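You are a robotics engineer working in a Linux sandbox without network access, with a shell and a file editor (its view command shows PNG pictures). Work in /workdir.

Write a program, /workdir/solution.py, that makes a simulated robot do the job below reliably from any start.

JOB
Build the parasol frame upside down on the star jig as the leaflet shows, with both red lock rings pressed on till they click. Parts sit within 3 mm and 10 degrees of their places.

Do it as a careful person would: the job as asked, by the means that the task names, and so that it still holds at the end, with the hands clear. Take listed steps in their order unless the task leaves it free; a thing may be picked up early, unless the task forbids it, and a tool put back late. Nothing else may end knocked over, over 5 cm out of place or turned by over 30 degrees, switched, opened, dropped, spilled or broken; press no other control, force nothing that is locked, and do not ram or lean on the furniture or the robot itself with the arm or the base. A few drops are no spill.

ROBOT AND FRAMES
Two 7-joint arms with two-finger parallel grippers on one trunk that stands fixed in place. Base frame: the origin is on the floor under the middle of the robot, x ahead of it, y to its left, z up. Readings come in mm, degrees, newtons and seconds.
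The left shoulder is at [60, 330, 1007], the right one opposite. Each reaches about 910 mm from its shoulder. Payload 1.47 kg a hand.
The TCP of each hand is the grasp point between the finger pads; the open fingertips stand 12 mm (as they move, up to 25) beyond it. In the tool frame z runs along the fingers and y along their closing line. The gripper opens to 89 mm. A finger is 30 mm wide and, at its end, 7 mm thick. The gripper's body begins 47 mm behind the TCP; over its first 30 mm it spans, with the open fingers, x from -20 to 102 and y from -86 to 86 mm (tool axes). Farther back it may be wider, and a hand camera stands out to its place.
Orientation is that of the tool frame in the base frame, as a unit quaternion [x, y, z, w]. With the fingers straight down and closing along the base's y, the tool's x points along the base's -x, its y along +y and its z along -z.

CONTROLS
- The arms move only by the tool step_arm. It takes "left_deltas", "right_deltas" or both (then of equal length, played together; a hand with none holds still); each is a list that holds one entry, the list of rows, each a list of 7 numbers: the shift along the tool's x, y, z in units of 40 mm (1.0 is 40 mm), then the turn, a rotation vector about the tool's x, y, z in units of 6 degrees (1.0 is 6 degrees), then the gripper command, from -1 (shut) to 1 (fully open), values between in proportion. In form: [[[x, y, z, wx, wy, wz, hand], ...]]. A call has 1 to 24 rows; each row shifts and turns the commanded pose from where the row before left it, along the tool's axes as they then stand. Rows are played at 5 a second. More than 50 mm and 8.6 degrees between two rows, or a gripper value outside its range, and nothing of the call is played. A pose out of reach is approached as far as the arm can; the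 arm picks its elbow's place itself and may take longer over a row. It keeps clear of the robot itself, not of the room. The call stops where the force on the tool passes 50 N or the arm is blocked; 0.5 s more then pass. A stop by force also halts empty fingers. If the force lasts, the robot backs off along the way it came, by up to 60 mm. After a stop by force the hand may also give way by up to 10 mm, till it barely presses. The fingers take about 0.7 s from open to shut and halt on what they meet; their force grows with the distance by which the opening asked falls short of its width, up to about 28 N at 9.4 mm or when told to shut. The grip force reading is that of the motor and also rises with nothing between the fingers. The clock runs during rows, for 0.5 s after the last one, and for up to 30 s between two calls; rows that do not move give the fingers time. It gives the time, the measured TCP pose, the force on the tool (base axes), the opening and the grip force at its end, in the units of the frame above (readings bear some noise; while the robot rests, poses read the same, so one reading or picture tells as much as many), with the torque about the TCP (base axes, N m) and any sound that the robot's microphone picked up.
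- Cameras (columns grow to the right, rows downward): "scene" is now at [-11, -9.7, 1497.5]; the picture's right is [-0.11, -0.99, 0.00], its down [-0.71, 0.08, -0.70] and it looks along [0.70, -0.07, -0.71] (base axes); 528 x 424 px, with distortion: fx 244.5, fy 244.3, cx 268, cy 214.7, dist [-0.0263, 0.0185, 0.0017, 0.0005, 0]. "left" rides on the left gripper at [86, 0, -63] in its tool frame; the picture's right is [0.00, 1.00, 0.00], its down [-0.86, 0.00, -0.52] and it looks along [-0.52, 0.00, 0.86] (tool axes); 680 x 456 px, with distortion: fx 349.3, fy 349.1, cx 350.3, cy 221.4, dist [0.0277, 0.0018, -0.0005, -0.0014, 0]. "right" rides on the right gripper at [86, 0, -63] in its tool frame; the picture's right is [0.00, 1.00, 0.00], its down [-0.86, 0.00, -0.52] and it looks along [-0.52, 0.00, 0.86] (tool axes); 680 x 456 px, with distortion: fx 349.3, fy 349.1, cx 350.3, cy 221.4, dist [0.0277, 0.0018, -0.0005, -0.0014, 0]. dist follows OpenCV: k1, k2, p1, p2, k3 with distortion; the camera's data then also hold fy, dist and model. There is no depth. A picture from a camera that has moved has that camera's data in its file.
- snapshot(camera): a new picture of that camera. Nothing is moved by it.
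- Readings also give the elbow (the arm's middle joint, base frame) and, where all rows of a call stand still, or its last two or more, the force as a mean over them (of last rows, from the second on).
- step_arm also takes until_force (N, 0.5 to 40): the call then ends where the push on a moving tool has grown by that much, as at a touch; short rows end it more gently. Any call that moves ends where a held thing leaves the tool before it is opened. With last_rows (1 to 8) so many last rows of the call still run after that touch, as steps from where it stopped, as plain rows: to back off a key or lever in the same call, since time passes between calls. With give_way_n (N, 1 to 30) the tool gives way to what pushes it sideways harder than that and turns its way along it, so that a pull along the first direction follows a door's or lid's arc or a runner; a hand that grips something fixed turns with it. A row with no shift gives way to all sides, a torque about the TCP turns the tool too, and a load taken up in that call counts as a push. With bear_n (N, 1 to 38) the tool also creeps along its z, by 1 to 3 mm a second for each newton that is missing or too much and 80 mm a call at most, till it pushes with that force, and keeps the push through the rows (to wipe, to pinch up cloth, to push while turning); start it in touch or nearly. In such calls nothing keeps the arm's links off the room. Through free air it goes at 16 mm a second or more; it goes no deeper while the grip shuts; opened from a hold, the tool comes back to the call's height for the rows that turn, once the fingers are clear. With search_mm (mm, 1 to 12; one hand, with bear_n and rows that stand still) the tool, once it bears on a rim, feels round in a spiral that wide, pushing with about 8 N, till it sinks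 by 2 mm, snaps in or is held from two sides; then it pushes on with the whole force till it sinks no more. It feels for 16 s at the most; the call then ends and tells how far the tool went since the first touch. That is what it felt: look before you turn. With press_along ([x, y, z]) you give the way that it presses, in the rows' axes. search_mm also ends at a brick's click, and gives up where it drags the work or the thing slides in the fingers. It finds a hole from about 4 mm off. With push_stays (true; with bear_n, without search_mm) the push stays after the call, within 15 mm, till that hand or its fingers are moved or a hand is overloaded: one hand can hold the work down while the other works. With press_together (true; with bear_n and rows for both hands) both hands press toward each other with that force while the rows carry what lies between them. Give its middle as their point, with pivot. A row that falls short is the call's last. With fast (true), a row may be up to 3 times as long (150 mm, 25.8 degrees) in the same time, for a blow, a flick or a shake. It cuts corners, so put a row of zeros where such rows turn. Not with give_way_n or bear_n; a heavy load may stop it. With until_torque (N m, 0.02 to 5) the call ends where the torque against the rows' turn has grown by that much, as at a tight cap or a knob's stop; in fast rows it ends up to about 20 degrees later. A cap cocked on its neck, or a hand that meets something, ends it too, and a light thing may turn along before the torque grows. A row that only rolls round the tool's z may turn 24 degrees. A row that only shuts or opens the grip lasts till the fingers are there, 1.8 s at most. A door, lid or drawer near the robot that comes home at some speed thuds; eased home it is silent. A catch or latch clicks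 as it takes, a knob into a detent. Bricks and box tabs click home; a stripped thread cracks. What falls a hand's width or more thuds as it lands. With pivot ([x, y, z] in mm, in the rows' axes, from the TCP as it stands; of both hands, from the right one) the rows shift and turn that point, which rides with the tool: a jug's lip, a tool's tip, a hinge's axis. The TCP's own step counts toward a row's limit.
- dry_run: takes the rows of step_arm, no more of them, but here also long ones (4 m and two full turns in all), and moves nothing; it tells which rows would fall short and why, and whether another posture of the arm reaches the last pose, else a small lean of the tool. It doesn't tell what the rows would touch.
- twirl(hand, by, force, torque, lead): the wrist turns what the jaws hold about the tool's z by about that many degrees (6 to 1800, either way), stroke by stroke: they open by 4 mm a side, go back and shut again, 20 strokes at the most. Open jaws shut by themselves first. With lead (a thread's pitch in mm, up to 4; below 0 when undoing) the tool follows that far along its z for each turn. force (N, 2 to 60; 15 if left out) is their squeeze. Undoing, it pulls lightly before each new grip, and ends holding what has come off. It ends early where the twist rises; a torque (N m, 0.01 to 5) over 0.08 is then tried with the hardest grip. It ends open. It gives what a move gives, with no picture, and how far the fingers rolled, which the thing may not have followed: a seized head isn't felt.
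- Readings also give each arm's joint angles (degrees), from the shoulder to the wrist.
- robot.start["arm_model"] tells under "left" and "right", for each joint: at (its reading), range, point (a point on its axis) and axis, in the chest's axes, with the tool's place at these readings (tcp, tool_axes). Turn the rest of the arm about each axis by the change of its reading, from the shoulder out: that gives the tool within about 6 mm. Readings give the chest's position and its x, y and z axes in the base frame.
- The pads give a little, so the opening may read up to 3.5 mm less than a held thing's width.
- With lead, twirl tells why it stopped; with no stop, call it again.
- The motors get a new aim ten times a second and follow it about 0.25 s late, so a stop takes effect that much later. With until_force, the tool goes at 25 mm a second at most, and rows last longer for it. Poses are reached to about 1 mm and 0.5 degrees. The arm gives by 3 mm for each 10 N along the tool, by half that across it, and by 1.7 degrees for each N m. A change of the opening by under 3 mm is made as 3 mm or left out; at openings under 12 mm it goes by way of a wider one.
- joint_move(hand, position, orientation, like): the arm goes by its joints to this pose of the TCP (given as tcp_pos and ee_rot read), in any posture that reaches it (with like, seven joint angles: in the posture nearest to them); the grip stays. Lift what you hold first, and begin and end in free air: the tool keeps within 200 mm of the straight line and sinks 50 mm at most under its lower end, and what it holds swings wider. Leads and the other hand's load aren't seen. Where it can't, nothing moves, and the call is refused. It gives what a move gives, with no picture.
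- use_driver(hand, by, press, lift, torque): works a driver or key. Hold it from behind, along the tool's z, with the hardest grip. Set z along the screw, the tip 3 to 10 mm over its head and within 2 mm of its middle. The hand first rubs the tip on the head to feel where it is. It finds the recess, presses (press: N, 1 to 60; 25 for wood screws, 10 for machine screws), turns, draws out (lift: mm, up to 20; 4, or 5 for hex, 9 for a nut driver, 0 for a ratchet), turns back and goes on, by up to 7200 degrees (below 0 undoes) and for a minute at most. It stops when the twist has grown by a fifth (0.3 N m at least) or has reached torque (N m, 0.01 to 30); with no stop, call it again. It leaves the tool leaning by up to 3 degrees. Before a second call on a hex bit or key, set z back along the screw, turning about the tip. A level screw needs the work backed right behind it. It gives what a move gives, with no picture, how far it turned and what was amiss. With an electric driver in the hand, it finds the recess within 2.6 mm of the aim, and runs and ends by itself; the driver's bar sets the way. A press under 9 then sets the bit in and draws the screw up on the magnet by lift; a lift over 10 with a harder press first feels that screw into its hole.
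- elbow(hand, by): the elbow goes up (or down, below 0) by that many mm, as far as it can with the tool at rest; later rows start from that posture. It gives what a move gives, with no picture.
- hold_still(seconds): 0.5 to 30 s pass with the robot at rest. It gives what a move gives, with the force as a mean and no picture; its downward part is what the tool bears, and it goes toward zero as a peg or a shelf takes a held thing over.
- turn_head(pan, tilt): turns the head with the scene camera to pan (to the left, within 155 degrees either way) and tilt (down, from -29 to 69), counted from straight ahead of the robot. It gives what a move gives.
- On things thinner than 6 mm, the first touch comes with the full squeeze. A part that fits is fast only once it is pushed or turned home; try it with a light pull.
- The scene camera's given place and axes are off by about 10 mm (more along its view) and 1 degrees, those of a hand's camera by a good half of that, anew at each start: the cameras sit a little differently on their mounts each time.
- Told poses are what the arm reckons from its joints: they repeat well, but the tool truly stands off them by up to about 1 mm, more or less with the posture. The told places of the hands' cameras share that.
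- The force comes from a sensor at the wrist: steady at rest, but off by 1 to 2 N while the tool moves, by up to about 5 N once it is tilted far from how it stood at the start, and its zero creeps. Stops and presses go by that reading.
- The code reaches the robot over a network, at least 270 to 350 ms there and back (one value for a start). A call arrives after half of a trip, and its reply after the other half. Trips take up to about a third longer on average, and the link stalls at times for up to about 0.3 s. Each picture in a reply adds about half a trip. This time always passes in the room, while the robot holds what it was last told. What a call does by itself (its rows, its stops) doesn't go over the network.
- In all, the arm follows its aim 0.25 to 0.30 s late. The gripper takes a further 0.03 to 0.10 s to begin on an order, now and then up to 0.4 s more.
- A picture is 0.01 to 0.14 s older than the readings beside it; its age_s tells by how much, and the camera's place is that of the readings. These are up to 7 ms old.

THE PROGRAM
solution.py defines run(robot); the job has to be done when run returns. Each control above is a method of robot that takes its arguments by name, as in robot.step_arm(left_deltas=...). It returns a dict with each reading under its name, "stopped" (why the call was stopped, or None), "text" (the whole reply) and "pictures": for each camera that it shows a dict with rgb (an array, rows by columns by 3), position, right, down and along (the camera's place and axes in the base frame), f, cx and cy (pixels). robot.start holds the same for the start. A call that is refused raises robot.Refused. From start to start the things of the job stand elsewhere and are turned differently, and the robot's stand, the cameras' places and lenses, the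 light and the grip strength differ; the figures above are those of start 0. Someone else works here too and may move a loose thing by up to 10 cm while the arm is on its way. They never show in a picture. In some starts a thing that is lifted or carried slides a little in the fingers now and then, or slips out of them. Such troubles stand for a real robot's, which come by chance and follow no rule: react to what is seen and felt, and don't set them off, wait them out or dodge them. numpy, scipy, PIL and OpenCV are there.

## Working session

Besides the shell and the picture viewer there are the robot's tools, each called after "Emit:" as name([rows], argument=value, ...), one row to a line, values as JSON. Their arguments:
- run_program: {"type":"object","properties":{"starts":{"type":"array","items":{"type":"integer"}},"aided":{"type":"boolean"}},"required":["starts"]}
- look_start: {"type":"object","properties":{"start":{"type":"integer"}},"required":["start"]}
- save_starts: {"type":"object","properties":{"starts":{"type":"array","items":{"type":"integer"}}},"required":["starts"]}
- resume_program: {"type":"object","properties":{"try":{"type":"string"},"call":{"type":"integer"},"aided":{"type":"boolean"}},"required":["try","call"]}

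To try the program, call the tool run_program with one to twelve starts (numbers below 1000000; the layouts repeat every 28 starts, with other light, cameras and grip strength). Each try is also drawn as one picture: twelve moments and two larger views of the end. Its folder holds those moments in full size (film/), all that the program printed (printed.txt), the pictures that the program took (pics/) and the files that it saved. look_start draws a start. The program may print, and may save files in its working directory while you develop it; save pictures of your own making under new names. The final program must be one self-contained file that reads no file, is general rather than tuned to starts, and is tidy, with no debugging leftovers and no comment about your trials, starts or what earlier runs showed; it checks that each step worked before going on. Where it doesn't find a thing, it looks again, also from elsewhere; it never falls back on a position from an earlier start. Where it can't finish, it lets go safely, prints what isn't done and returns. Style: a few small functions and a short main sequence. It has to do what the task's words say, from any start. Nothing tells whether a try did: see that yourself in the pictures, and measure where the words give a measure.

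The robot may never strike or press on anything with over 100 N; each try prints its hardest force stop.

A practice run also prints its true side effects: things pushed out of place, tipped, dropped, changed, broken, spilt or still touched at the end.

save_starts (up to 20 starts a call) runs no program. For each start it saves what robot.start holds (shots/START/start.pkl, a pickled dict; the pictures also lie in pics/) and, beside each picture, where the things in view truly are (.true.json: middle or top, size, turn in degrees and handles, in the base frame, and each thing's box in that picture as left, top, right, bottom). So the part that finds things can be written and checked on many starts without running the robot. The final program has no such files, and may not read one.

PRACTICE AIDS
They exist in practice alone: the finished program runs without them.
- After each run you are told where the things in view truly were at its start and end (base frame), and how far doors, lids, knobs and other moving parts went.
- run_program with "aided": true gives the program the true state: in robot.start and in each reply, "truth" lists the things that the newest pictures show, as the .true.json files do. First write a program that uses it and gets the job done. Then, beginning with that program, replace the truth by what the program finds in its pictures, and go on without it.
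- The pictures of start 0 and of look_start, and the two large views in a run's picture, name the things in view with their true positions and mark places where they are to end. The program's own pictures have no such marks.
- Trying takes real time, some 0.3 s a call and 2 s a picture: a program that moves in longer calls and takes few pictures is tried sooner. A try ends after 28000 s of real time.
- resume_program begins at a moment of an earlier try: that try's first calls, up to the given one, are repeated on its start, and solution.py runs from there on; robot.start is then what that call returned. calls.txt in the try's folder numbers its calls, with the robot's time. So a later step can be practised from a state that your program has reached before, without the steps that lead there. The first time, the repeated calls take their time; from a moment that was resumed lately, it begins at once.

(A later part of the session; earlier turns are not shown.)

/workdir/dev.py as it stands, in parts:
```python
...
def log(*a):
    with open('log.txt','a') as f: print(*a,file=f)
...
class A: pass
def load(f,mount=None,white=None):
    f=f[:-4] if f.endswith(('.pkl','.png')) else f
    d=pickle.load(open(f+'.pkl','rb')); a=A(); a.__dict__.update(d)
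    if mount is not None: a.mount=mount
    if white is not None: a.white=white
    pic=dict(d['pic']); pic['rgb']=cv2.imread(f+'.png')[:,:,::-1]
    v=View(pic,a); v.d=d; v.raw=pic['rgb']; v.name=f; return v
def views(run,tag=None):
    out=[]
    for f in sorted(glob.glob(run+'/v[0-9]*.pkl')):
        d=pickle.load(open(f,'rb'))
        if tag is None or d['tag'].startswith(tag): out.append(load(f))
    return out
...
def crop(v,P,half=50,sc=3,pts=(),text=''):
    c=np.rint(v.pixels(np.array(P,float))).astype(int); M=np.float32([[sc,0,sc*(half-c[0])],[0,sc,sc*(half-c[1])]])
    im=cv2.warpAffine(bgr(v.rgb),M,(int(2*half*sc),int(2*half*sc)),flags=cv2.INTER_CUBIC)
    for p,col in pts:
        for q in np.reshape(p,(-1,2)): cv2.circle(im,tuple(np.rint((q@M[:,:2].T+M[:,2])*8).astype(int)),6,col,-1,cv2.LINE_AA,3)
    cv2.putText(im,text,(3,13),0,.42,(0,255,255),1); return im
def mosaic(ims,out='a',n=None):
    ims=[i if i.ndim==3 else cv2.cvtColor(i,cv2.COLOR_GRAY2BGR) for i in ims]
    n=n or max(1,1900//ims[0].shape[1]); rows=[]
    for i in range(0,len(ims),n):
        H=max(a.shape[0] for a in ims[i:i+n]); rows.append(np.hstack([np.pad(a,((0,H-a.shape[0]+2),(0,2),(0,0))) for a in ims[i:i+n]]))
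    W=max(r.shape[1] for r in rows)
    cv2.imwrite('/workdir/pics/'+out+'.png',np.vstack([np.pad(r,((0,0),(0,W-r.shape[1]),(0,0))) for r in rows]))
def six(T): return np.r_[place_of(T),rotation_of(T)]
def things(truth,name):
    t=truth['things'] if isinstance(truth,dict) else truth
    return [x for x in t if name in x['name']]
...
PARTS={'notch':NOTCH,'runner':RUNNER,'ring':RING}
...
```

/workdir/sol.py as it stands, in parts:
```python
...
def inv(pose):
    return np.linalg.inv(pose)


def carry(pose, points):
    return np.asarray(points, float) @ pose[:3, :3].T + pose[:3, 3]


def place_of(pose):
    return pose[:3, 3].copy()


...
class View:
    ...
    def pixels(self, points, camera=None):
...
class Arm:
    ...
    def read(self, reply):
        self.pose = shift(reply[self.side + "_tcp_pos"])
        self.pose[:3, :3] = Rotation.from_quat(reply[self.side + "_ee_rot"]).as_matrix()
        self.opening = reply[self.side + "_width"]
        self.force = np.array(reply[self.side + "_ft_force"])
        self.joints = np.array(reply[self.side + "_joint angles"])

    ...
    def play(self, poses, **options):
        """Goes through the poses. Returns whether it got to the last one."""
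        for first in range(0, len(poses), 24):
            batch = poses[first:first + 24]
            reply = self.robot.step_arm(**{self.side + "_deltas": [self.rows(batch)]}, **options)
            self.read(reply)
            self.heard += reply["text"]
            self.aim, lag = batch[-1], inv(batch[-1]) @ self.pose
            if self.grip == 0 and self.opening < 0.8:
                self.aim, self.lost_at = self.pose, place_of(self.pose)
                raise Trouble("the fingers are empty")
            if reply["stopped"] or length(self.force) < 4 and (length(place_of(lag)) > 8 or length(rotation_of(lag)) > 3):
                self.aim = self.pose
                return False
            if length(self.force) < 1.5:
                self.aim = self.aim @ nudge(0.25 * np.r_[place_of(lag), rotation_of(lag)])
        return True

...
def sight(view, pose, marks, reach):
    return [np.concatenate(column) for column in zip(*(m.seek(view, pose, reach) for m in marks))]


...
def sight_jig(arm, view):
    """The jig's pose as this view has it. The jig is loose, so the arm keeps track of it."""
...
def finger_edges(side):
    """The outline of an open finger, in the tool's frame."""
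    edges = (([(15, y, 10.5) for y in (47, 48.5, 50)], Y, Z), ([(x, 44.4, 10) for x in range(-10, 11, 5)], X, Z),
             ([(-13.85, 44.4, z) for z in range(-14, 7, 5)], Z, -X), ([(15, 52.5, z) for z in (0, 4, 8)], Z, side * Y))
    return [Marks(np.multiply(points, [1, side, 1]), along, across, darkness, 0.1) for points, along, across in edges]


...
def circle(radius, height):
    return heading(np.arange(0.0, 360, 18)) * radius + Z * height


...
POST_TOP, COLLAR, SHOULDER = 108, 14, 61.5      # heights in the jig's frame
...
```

```bash
cd /workdir && cat > t_thr.py <<'E'
from dev import *
import re
sol.log=lambda *x:0
for run in sorted(glob.glob('runs/040*')+glob.glob('runs/034*')):
    L=open(run+'/log.txt').read().split('\n')
    print(run,[l[4:60] for l in L if l.startswith('cal')])
    # thread episodes
    ep=[]; 
    for i,l in enumerate(L):
        if l.startswith('thread [0. 0. 0.]'):
            vs=[m for m in L[:i] if ' look ' in m][-2:]; ih=[m for m in L[:i] if m.startswith('in_hand')][-2:]
            th=[]
            for m in L[i:]:
                if m.startswith('thread'): 
                    x=[float(a) for a in re.findall(r'-?\d+\.?\d*(?:e-?\d+)?',m)]; th.append(f"{x[3]:.0f}({x[4]:.0f},{x[5]:.0f})")
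                elif m.startswith(('on_post','TROUBLE')): break
            v=load(run+'/'+vs[1].split()[2]); name=v.d['tag'].split()[1]; part=PARTS[name]
            a=A(); a.jig=v.d['jig']; jig=sight_jig(a,v)
            tj=things(v.d['truth'],'jig')[0]['centre']
            top=carry(jig,Z*POST_TOP)
            c=[t for t in things(v.d['truth'],name) if t['centre'][2]>850]
            # re-estimate held from the log: start from the truth
            if c:
                c=np.array(c[0]['centre']); 
                print('  ',name,vs[1].split()[2],'post err',(top-tj)[:2].round(1),'z',round(jig[2,3],1),'true part-post',(c-tj)[:2],'tool',carry(inv(v.tool),c).round(1),*th)
E
python3 t_thr.py | cut -c1-220
```

```text
runs/034_start18 ['[ 0.86 -5.74  2.07  0.16  0.25  0.25] 877 [ 665.7  -114.', '[ 5.5  -5.28  6.19 -0.13  0.79  0.54] 801 [ 665.16 -114.']
   notch v011 post err [0.7 0.5] z 746.2 true part-post [0. 0.] tool [-17.    0.4  25.6] 4(2,1)
   ring v060 post err [0.5 0. ] z 746.3 true part-post [0. 0.] tool [-14.7   0.2  22.4] 4(2,1)
   runner v074 post err [-0.3  0.1] z 746.7 true part-post [1. 0.] tool [-11.6  -0.4  21.3] 6(-0,1)
runs/034_start23 ['[ 6.41  3.93 -6.07 -0.35  0.1  -0.02] 835 [713.91 -16.  ', '[-5.83 -0.98  8.58 -0.15 -0.    0.69] 808 [714.69 -15.36']
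   notch v011 post err [-1. -1.] z 746.1 true part-post [-1. -1.] tool [-18.7  -1.2  25.1] 4(1,0)
   ring v067 post err [-0.7 -0.4] z 746.4 true part-post [0. 0.] tool [-14.   -1.9  24.5] 5(-0,0)
   runner v081 post err [-0.8 -0.9] z 746.5 true part-post [0. 0.] tool [-10.5  -0.3  20.9] 6(-1,3)
runs/034_start27 ['[-0.56 -0.7  -7.92 -0.19  0.44  0.19] 770 [664.77  85.58', '[-1.27 -2.1  -4.68 -0.34  0.44 -0.16] 758 [664.74  84.28']
   notch v011 post err [0.2 1.3] z 745.7 true part-post [ 0. -1.] tool [-16.7   0.8  25.4] 51(0,-2) 52(1,-2) 0(1,-4)
   ring v060 post err [0.5 1.5] z 745.9 true part-post [2. 0.] tool [-12.4   0.8  22. ] 11(1,-2) 10(1,-2) 4(1,-2)
   runner v074 post err [-0.8 -0.4] z 745.0 true part-post [ 0. -1.] tool [-8.9 -0.1 19.4] 5(-0,0)
runs/034_start9 ['[-9.37  1.4   1.43 -1.09 -0.23 -0.3 ] 869 [665.38 -63.86', '[ 4.51 -2.24  3.48 -0.25 -0.19  0.21] 833 [664.79 -64.15']
   notch v011 post err [-0.   0.6] z 746.1 true part-post [1. 1.] tool [-15.8   0.7  25.3] 0(-3,-0)
   ring v060 post err [0.  1.7] z 746.1 true part-post [0. 0.] tool [-13.8   1.2  22.9] 9(-1,1) 10(-2,-0) 11(-1,0) 3(-0,0)
   runner v074 post err [-1.1  1.1] z 746.7 true part-post [0. 1.] tool [-10.3   0.2  20.3] 4(1,-1)
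runs/040_start30 ['[ 0.53 -7.14  4.91  0.76 -0.32  0.49] 873 [665.54  34.8 ', '[-7.02  7.7  -6.9  -0.38 -0.18 -0.28] 743 [665.29  34.63']
   notch v011 post err [ 0.4 -0.1] z 746.2 true part-post [1. 0.] tool [-16.2  -0.6  25.9] 4(-0,0)
   ring v061 post err [0.1 0.1] z 746.2 true part-post [1. 0.] tool [-14.6  -0.   22.6] 9(-0,1) 8(-0,0) 0(0,-0)
   runner v075 post err [ 0.4 -0.3] z 746.3 true part-post [1. 1.] tool [-12.3  -0.1  18.5] 46(-0,-1) 50(0,-0) 46(1,-1) 49(1,0) 48(1,0) 26(0,0)
   runner v083 post err [-0.   0.3] z 745.8 true part-post [2. 1.] tool [-10.5  -0.4  19. ] 49(0,0) 50(1,0) 47(0,-1) 46(1,0) 49(0,0) 46(0,0)
   runner v091 post err [0.2 0.1] z 745.9 true part-post [2. 0.] tool [-12.1  -0.4  18.4] 49(0,-0) 51(0,-0) 47(0,-1) 51(1,0) 50(0,-0) 5(0,0)
runs/040_start35 ['[ 3.76  3.75  4.6  -0.25 -0.33  0.16] 870 [617.18 -64.61', '[-0.08  4.35  8.98  0.03  0.18  0.37] 780 [614.82 -64.73']
   notch v011 post err [1.  0.3] z 746.5 true part-post [2. 0.] tool [-18.    0.5  25.1] 0(-2,1)
   ring v060 post err [2.9 2.1] z 746.6 true part-post [ 1. -1.] tool [-15.5   1.4  23.3] 12(-1,0) 11(-0,0) 5(-0,-0)
   runner v074 post err [-0.5  0.3] z 745.2 true part-post [0. 0.] tool [-9.3  0.3 19.3] 0(1,-2)
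runs/040_start44 ['[-3.2  -4.83 -1.16 -0.25  0.26  0.42] 795 [ 614.86 -114.', '[ 4.71  5.69 -1.18  0.25 -0.09 -0.02] 759 [ 614.03 -115.']
   notch v011 post err [0.5 0.7] z 747.4 true part-post [-1. -1.] tool [-17.4   0.5  26.3] 0(-2,2)
   ring v060 post err [-0.7 -0.3] z 747.2 true part-post [0. 1.] tool [-16.3  -0.2  24.2] 6(-3,2)
   runner v074 post err [-1.3 -1. ] z 746.9 true part-post [-1.  1.] tool [-10.7   0.2  21.9] 4(0,-1)
runs/040_start45 ['[ -1.36   6.54 -14.05  -0.39   0.13  -0.18] 883 [664.62 ', '[-2.88  0.58  0.29 -0.15  0.02 -0.16] 786 [666.72 -15.7 ']
   notch v011 post err [0.1 0. ] z 746.1 true part-post [ 0. -1.] tool [-16.6  -0.   24.9] 50(-0,-0) 51(0,-0) 4(1,0)
   ring v060 post err [0.3 0.4] z 746.3 true part-post [0. 1.] tool [-15.2  -0.6  22.8] 9(-0,0) 9(-0,-0) 4(0,-1)
   runner v074 post err [-0.3  0.3] z 746.2 true part-post [1. 0.] tool [-10.6  -0.5  20.6] 0(-1,-4)
runs/040_start51 ['[-4.39  1.    9.22 -0.   -0.12  0.28] 766 [714.07 -15.09', '[ 4.53 -1.08 -6.45 -0.34  0.3   0.18] 725 [715.18 -15.77']
   notch v011 post err [-1.  -0.3] z 745.7 true part-post [0. 0.] tool [-15.   -1.5  26.2] 4(0,1)
   ring v060 post err [-1.5 -0.6] z 745.0 true part-post [0. 1.] tool [-12.9  -1.   23.4] 0(-0,1)
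   runner v074 post err [-1.7  1.4] z 744.8 true part-post [ 1. -1.] tool [-9.1  0.6 19.8] 4(1,1)
runs/040_start53 ['[-1.06 11.36  2.2  -0.67 -0.4   0.39] 712 [613.89 -14.51']
   notch v011 post err [-0.8  0.2] z 746.3 true part-post [ 3. -2.] tool [-20.1   0.3  23.8] 94(-3,2) 97(-0,-0) 50(-1,-1) 50(-3,2) 50(-2,0) 50(-1,1)
   notch v019 post err [-0.7 -0.2] z 746.3 true part-post [ 4. -2.] tool [-20.4   0.1  23.5] 95(-1,-0) 97(-0,-1) 51(-1,-0) 51(-4,2) 52(-1,0) 51(-2,1)
   notch v027 post err [-1.6  0.3] z 746.1 true part-post [ 4. -2.] tool [-20.   -0.4  23.6] 96(-0,-0) 97(-1,-0) 50(-1,0) 51(-1,0) 51(-3,0) 51(-4,2)
   notch v035 post err [-0.7  0.1] z 746.3 true part-post [ 4. -2.] tool [-19.1   0.2  23.7] 96(-0,-1) 97(-1,-1) 50(-1,-1) 52(-1,0) 50(-4,0) 50(-5,2)
   notch v043 post err [-1.2 -0.1] z 746.3 true part-post [ 4. -3.] tool [-21.5   0.6  24.5] 94(-1,-1) 81(-2,0) 83(-3,0) 82(-3,1) 81(-0,-1) 81(2,-1)
   notch v051 post err [-1.8  0. ] z 746.1 true part-post [ 3. -3.] tool [-20.6  -0.7  24.1] 94(-0,-0) 97(0,-0) 50(0,-0) 50(-0,-0) 50(-3,2) 49(-1,-0)
   notch v059 post err [-1.9 -0.2] z 746.3 true part-post [ 2. -4.] tool [-20.4  -0.7  23.5] 96(0,0) 97(-1,0) 51(0,1) 51(-0,1) 51(-1,2) 51(-1,1)
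   notch v067 post err [-0.8 -0.3] z 746.4 true part-post [ 4. -1.] tool [-20.9   1.   25.1] 95(-0,-1) 96(0,-1) 49(-2,-1) 50(-5,2) 50(-1,-0) 50(-4,0)
```

```bash
cd /workdir && cat > t_cal2.py <<'E'
from dev import *
run=sys.argv[1]; ims=[]
fs=sorted(glob.glob(run+'/v[0-9]*.pkl')); D=[pickle.load(open(f,'rb')) for f in fs]
for i,d in enumerate(D):
    if d['tag']=='cal' and D[i+1]['tag']!='cal':
        v=load(fs[i],D[i+1]['mount'],D[i+1]['white']); v.free[:]=1
        print(six(D[i+1]['mount']))
        for side in (-1,1):
            ms=finger_edges(side); P=np.concatenate([m.points for m in ms]); s=sight(v,v.tool,ms,3)
            ims.append(crop(v,carry(v.tool,[0,side*50,5]),100,3,[(v.pixels(carry(v.tool,P)),(0,0,255)),(s[1],(0,255,0))]))
        for j in range(i+1,i+9):
            if D[j]['tag'].startswith('inhand') and D[j-1]['tag'].startswith('inhand'):
                v=load(fs[j]); a=A(); a.jig=D[j]['jig']; jig=sight_jig(a,v)
                ims.append(crop(v,carry(v.tool,[-15,0,24]),100,3,[(v.pixels(carry(jig,circle(4,POST_TOP))),(0,0,255)),(v.pixels(carry(v.tool,[(x,y*(v.d['opening']/2+k),24.4) for x in(-15,15) for y in(-1,1) for k in (0,7)])),(0,255,0))]))
mosaic(ims,n=3)
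E
python3 t_cal2.py runs/040_start53
```

```text
[-1.06 11.36  2.2  -0.67 -0.4   0.39]
```

View /workdir/pics/a.png

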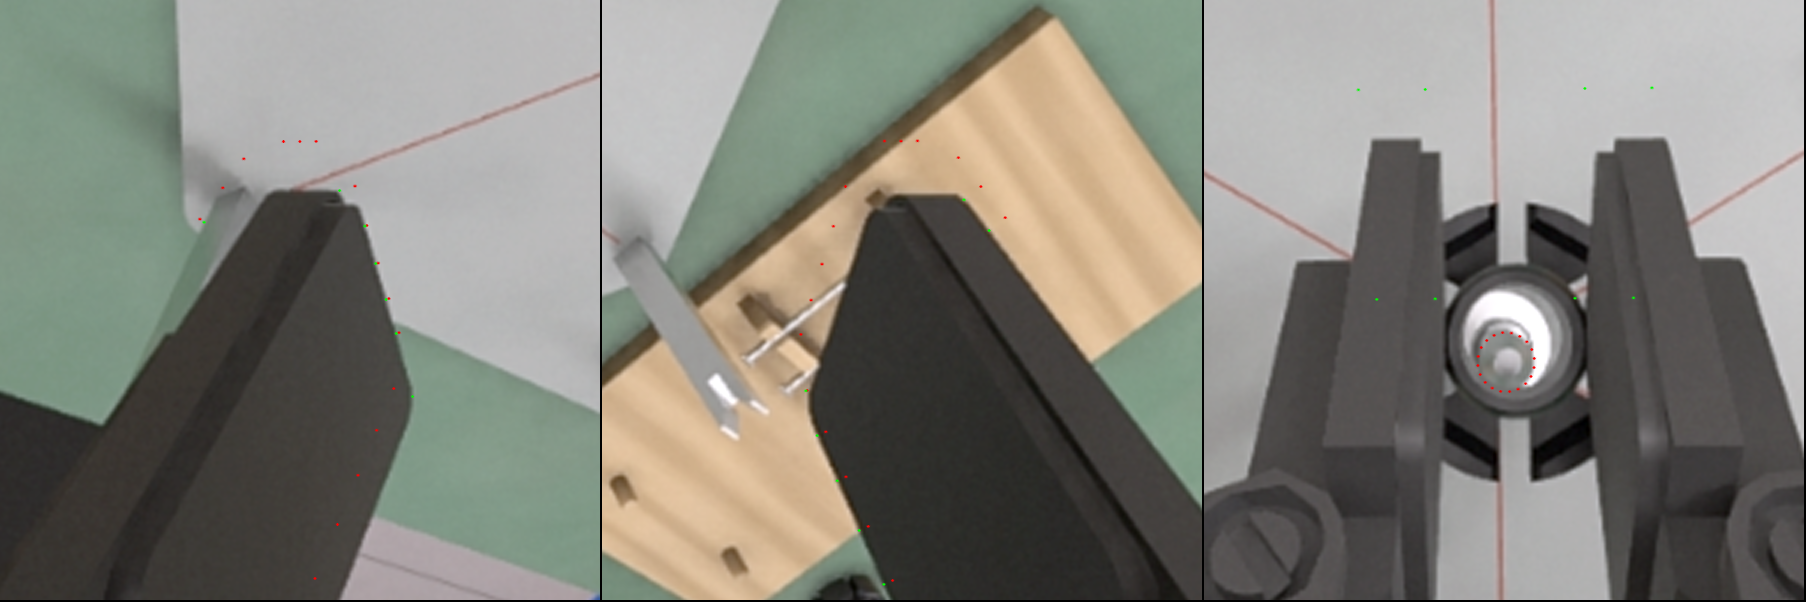

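```bash
cd /workdir && grep -v "look v" runs/040_start30/log.txt | sed -n '/RES ring on the notch/,$p' | grep -B3 -A24 -m1 "^thread" | cut -c1-150 | sed 's/step_arm //; s/gf [0-9.]* //'; echo; grep -v "look v" runs/040_start35/log.txt | sed -n '/RES stretcher 6/,$p' | grep -B9 -A22 -m1 "^thread" | cut -c1-150| sed 's/step_arm //; s/gf [0-9.]* //'; grep "^cal" runs/040_start35/log.txt
```

```text
in_hand [ 0.07  0.13 -1.78  0.14 -0.08  0.27] 0.10944277
#312 right n=4  t=639.0 [660.3, 32.7, 899.6] F [0.4, 0.0, 0.2] w 16.8 j [51, 33, -16, 104, 57, 0, -45]  
#313 right n=19 {'until_force': 6} t=641.1 [660.0, 32.0, 888.9] F [-0.1, -0.6, -0.1] w 16.8 j [48, 34, -13, 103, 58, -1, -47] stopped
thread [0. 0. 0.] 45.749392434609035 [-0.1 -0.6 -0.1]
#314 right n=4  t=642.8 [663.8, 33.0, 893.5] F [0.6, 0.0, -0.1] w 16.8 j [50, 34, -15, 103, 57, 0, -45]  
#315 right n=17 {'until_force': 6} t=644.4 [664.1, 32.9, 893.3] F [0.5, -0.1, 0.8] w 16.8 j [49, 34, -14, 103, 57, -1, -46] stopped i
thread [1.6 0.  0. ] 50.15004142993873 [ 0.5 -0.1  0.8]
#316 right n=4  t=646.0 [660.0, 33.0, 896.7] F [0.6, 0.2, -0.1] w 16.8 j [51, 33, -16, 104, 56, 1, -44]  
#317 right n=18 {'until_force': 6} t=648.0 [659.7, 32.1, 889.1] F [0.6, -1.3, 0.4] w 16.8 j [49, 34, -14, 104, 57, -1, -46] stopped i
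thread [-1.29  0.94  0.  ] 45.94845476691549 [ 0.6 -1.3  0.4]
#318 right n=4  t=649.7 [662.1, 32.7, 893.7] F [0.6, 0.1, 0.2] w 16.8 j [49, 34, -14, 103, 57, 0, -46]  
#319 right n=17 {'until_force': 6} t=651.0 [661.9, 32.6, 892.0] F [0.6, 0.1, 0.2] w 16.8 j [49, 34, -13, 103, 57, 0, -46] stopped in 
thread [ 0.49 -1.52  0.  ] 48.862165242983416 [0.6 0.1 0.2]
#320 right n=4  t=652.7 [661.1, 33.4, 896.4] F [0.8, 0.2, 0.0] w 16.8 j [50, 33, -14, 103, 56, 0, -44]  
#321 right n=18 {'until_force': 6} t=654.5 [661.0, 33.4, 891.4] F [0.6, 0.2, 0.1] w 16.8 j [49, 34, -13, 103, 56, -1, -45] stopped in
thread [0.49 1.52 0.  ] 48.239411444659275 [0.6 0.2 0.1]
#322 right n=4  t=656.1 [660.5, 31.8, 895.8] F [0.6, 0.0, 0.0] w 16.8 j [50, 33, -14, 104, 56, -1, -45]  
#323 right n=18 {'until_force': 6} t=659.2 [659.6, 31.4, 869.5] F [0.0, 0.2, 0.0] w 16.8 j [43, 36, -5, 103, 58, -6, -50] stopped in 
thread [-1.29 -0.94  0.  ] 26.333417067277043 [0.  0.2 0. ]
TROUBLE runner it does not go down the post
#324 right n=16  t=663.2 [489.7, -323.0, 926.8] F [0.6, 0.0, 0.3] w 16.8 j [7, -3, -25, 135, 52, 62, -122]  
#325 right n=6  t=665.3 [488.7, -322.8, 809.8] F [0.5, -0.1, 0.3] w 16.8 j [6, 14, -23, 136, 67, 57, -142]  
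#326 right n=11 {'until_force': 3} t=668.4 [488.9, -323.0, 780.6] F [0.6, 0.0, 0.2] w 16.8 j [7, 20, -24, 135, 72, 57, -147]  
#327 right n=2  t=669.9 [488.8, -322.8, 780.7] F [0.6, -0.1, 0.4] w 26.9 j [7, 20, -24, 135, 72, 57, -147]  
#328 right n=11  t=672.9 [488.8, -322.9, 925.7] F [0.6, -0.1, 0.1] w 26.9 j [8, -3, -26, 135, 51, 61, -122]  
#329 right n=13  t=676.8 [631.0, 13.8, 978.0] F [0.6, 0.0, 0.2] w 88.9 j [39, 19, -9, 104, 6, 27, -4]  
#331 right n=7  t=679.6 [597.0, -6.5, 925.0] F [0.8, 0.2, 0.2] w 88.9 j [25, 18, 9, 129, 12, -17, -12]  
#332 right n=4  t=681.2 [597.4, -6.5, 914.2] F [0.6, 0.2, 0.5] w 88.9 j [24, 19, 9, 129, 11, -18, -12]  

#500 right n=2  t=1021.7 [482.5, -301.8, 777.5] F [-0.3, 0.4, 0.9] w 32.4 j [34, 25, -31, 121, 15, 56, 168]  
#501 right n=7  t=1024.0 [482.4, -301.2, 837.3] F [-0.4, 0.1, 0.1] w 32.4 j [36, 17, -34, 119, 10, 64, 172]  
in_hand [ 0.86  0.21  0.28  0.24 -1.21 -0.  ] 0.09559141
#503 right n=24  t=1030.4 [561.1, -156.8, 925.3] F [-0.6, 0.4, -0.1] w 32.4 j [38, 2, -21, 130, 19, 28, 49]  
#504 right n=14  t=1034.8 [608.5, -69.2, 924.2] F [-0.4, 0.3, -0.1] w 32.4 j [22, 15, 13, 119, 88, -4, -88]  
#505 right n=4  t=1036.5 [609.3, -69.6, 894.7] F [-0.1, 0.2, -0.3] w 32.4 j [27, 19, 6, 114, 114, -2, -114]  
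in_hand [ 0.12  0.06 -0.35  0.23 -1.15 -0.  ] 0.09385824
#507 right n=4  t=1039.8 [607.3, -68.6, 888.2] F [-0.3, 0.6, 0.1] w 32.4 j [33, 20, -1, 113, 125, 0, -124]  
#508 right n=15 {'until_force': 6} t=1043.6 [608.0, -69.6, 853.6] F [-0.6, 0.1, -0.1] w 32.4 j [39, 24, -10, 112, 135, 5, -133] stopp
thread [0. 0. 0.] 10.084395309693454 [-0.6  0.1 -0.1]
#509 right n=4  t=1045.3 [607.9, -67.7, 858.4] F [-0.2, 0.5, 0.0] w 32.4 j [39, 24, -9, 112, 134, 4, -132]  
#510 right n=5 {'until_force': 6} t=1047.1 [608.2, -68.3, 854.8] F [-0.3, 0.4, 0.1] w 32.4 j [40, 24, -10, 112, 135, 5, -133] stopped
thread [1.6 0.  0. ] 11.287371611452969 [-0.3  0.4  0.1]
#511 right n=4  t=1048.9 [606.2, -68.0, 858.5] F [0.1, 0.1, 0.1] w 32.4 j [39, 23, -9, 113, 133, 4, -131]  
#512 right n=6 {'until_force': 6} t=1050.8 [607.1, -69.5, 854.1] F [1.1, -0.6, -0.3] w 32.4 j [40, 24, -10, 113, 134, 4, -132] stoppe
thread [-1.29  0.94  0.  ] 10.695859094480928 [ 1.1 -0.6 -0.3]
#513 right n=4  t=1052.6 [607.2, -69.1, 858.2] F [-0.2, 0.4, 0.1] w 32.4 j [39, 23, -9, 113, 133, 5, -131]  
#514 right n=5 {'until_force': 6} t=1054.4 [607.6, -69.4, 853.6] F [-0.3, 0.5, 0.0] w 32.4 j [40, 24, -10, 113, 134, 5, -131] stopped
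thread [ 0.49 -1.52  0.  ] 10.107552623517236 [-0.3  0.5  0. ]
#515 right n=4  t=1056.0 [607.5, -67.5, 857.9] F [-0.4, -0.2, 0.0] w 32.4 j [40, 24, -10, 112, 133, 4, -130]  
#516 right n=5 {'until_force': 6} t=1057.7 [608.5, -68.1, 854.4] F [0.0, 0.2, 0.3] w 32.4 j [40, 24, -10, 112, 133, 4, -131] stopped 
thread [0.49 1.52 0.  ] 10.882929171540296 [0.  0.2 0.3]
#517 right n=4  t=1059.4 [605.6, -69.0, 857.8] F [0.4, 0.0, 0.0] w 32.4 j [40, 23, -10, 113, 133, 4, -131]  
#518 right n=5 {'until_force': 6} t=1061.2 [607.0, -69.5, 854.6] F [2.7, 0.5, -0.5] w 32.4 j [41, 24, -11, 113, 134, 5, -131] stopped
thread [-1.29 -0.94  0.  ] 11.09522296783784 [ 2.7  0.5 -0.5]
TROUBLE ring it does not go down the post
#519 right n=24  t=1066.9 [527.4, -214.3, 924.5] F [-0.4, 0.1, 0.3] w 32.4 j [36, 1, -25, 125, 11, 49, 102]  
#520 right n=14  t=1070.6 [480.9, -302.3, 924.1] F [-0.2, 0.2, 0.6] w 32.4 j [38, 9, -36, 113, 5, 77, 175]  
#521 right n=6  t=1072.7 [481.6, -301.9, 807.1] F [-0.5, 0.3, 0.4] w 32.4 j [35, 21, -33, 120, 13, 60, 170]  
#522 right n=10 {'until_force': 3} t=1075.9 [481.8, -301.4, 777.8] F [-0.2, 0.3, 0.6] w 32.4 j [34, 25, -32, 121, 15, 56, 168] stoppe
#523 right n=2  t=1077.4 [481.8, -301.4, 777.8] F [-0.2, 0.4, 0.2] w 42.5 j [34, 25, -32, 121, 15, 56, 168]  
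#524 right n=11  t=1080.5 [481.7, -301.7, 924.6] F [-0.4, 0.3, 0.3] w 42.5 j [37, 9, -35, 113, 5, 77, 176]  
cal [ 3.76  3.75  4.6  -0.25 -0.33  0.16] 870 [617.18 -64.61 746.65]
cal [-0.08  4.35  8.98  0.03  0.18  0.37] 780 [614.82 -64.73 745.71]
```

```bash
cd /workdir && python3 t_cal2.py runs/040_start35 && cp pics/a.png pics/b.png && python3 - <<'E'
from dev import *
ims=[]
for v in views('runs/040_start35','inhand ring')[2:10]:
    a=A(); a.jig=v.d['jig']
    r=[t for t in things(v.d['truth'],'ring')+things(v.d['truth'],'runner')]
    print(v.name,[(t['centre'],t['yaw'],t.get('tilt')) for t in r],place_of(v.tool))
    ims.append(crop(v,carry(v.tool,[-15,0,24]),100,2,[],v.name[-4:]))
mosaic(ims,n=4)
E
```

```text
[ 3.76  3.75  4.6  -0.25 -0.33  0.16]
[-0.08  4.35  8.98  0.03  0.18  0.37]
runs/040_start35/v122 [([615.0, -65.0, 775.0], -138.0, 0), ([615.0, -65.0, 826.0], 152.0, 0)] [ 482.18 -301.41  837.33]
runs/040_start35/v123 [([615.0, -65.0, 775.0], -138.0, 0), ([615.0, -65.0, 826.0], 152.0, 0)] [609.39 -69.25 894.68]
runs/040_start35/v130 [([615.0, -65.0, 775.0], -138.0, 0), ([615.0, -65.0, 826.0], 149.0, 0)] [ 481.95 -305.72  835.95]
runs/040_start35/v131 [([615.0, -65.0, 775.0], -138.0, 0), ([615.0, -65.0, 826.0], 149.0, 0)] [608.37 -69.7  893.59]
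runs/040_start35/v138 [([615.0, -64.0, 775.0], -137.0, 0), ([615.0, -65.0, 826.0], 121.0, 0)] [ 480.49 -297.62  835.34]
runs/040_start35/v139 [([615.0, -64.0, 775.0], -137.0, 0), ([615.0, -65.0, 826.0], 121.0, 0)] [607.39 -67.43 893.45]
runs/040_start35/v146 [([615.0, -64.0, 775.0], -137.0, 0), ([615.0, -64.0, 826.0], 125.0, 0)] [ 481.34 -300.28  835.97]
runs/040_start35/v147 [([615.0, -64.0, 775.0], -137.0, 0), ([615.0, -64.0, 826.0], 125.0, 0)] [607.52 -69.14 894.68]
```

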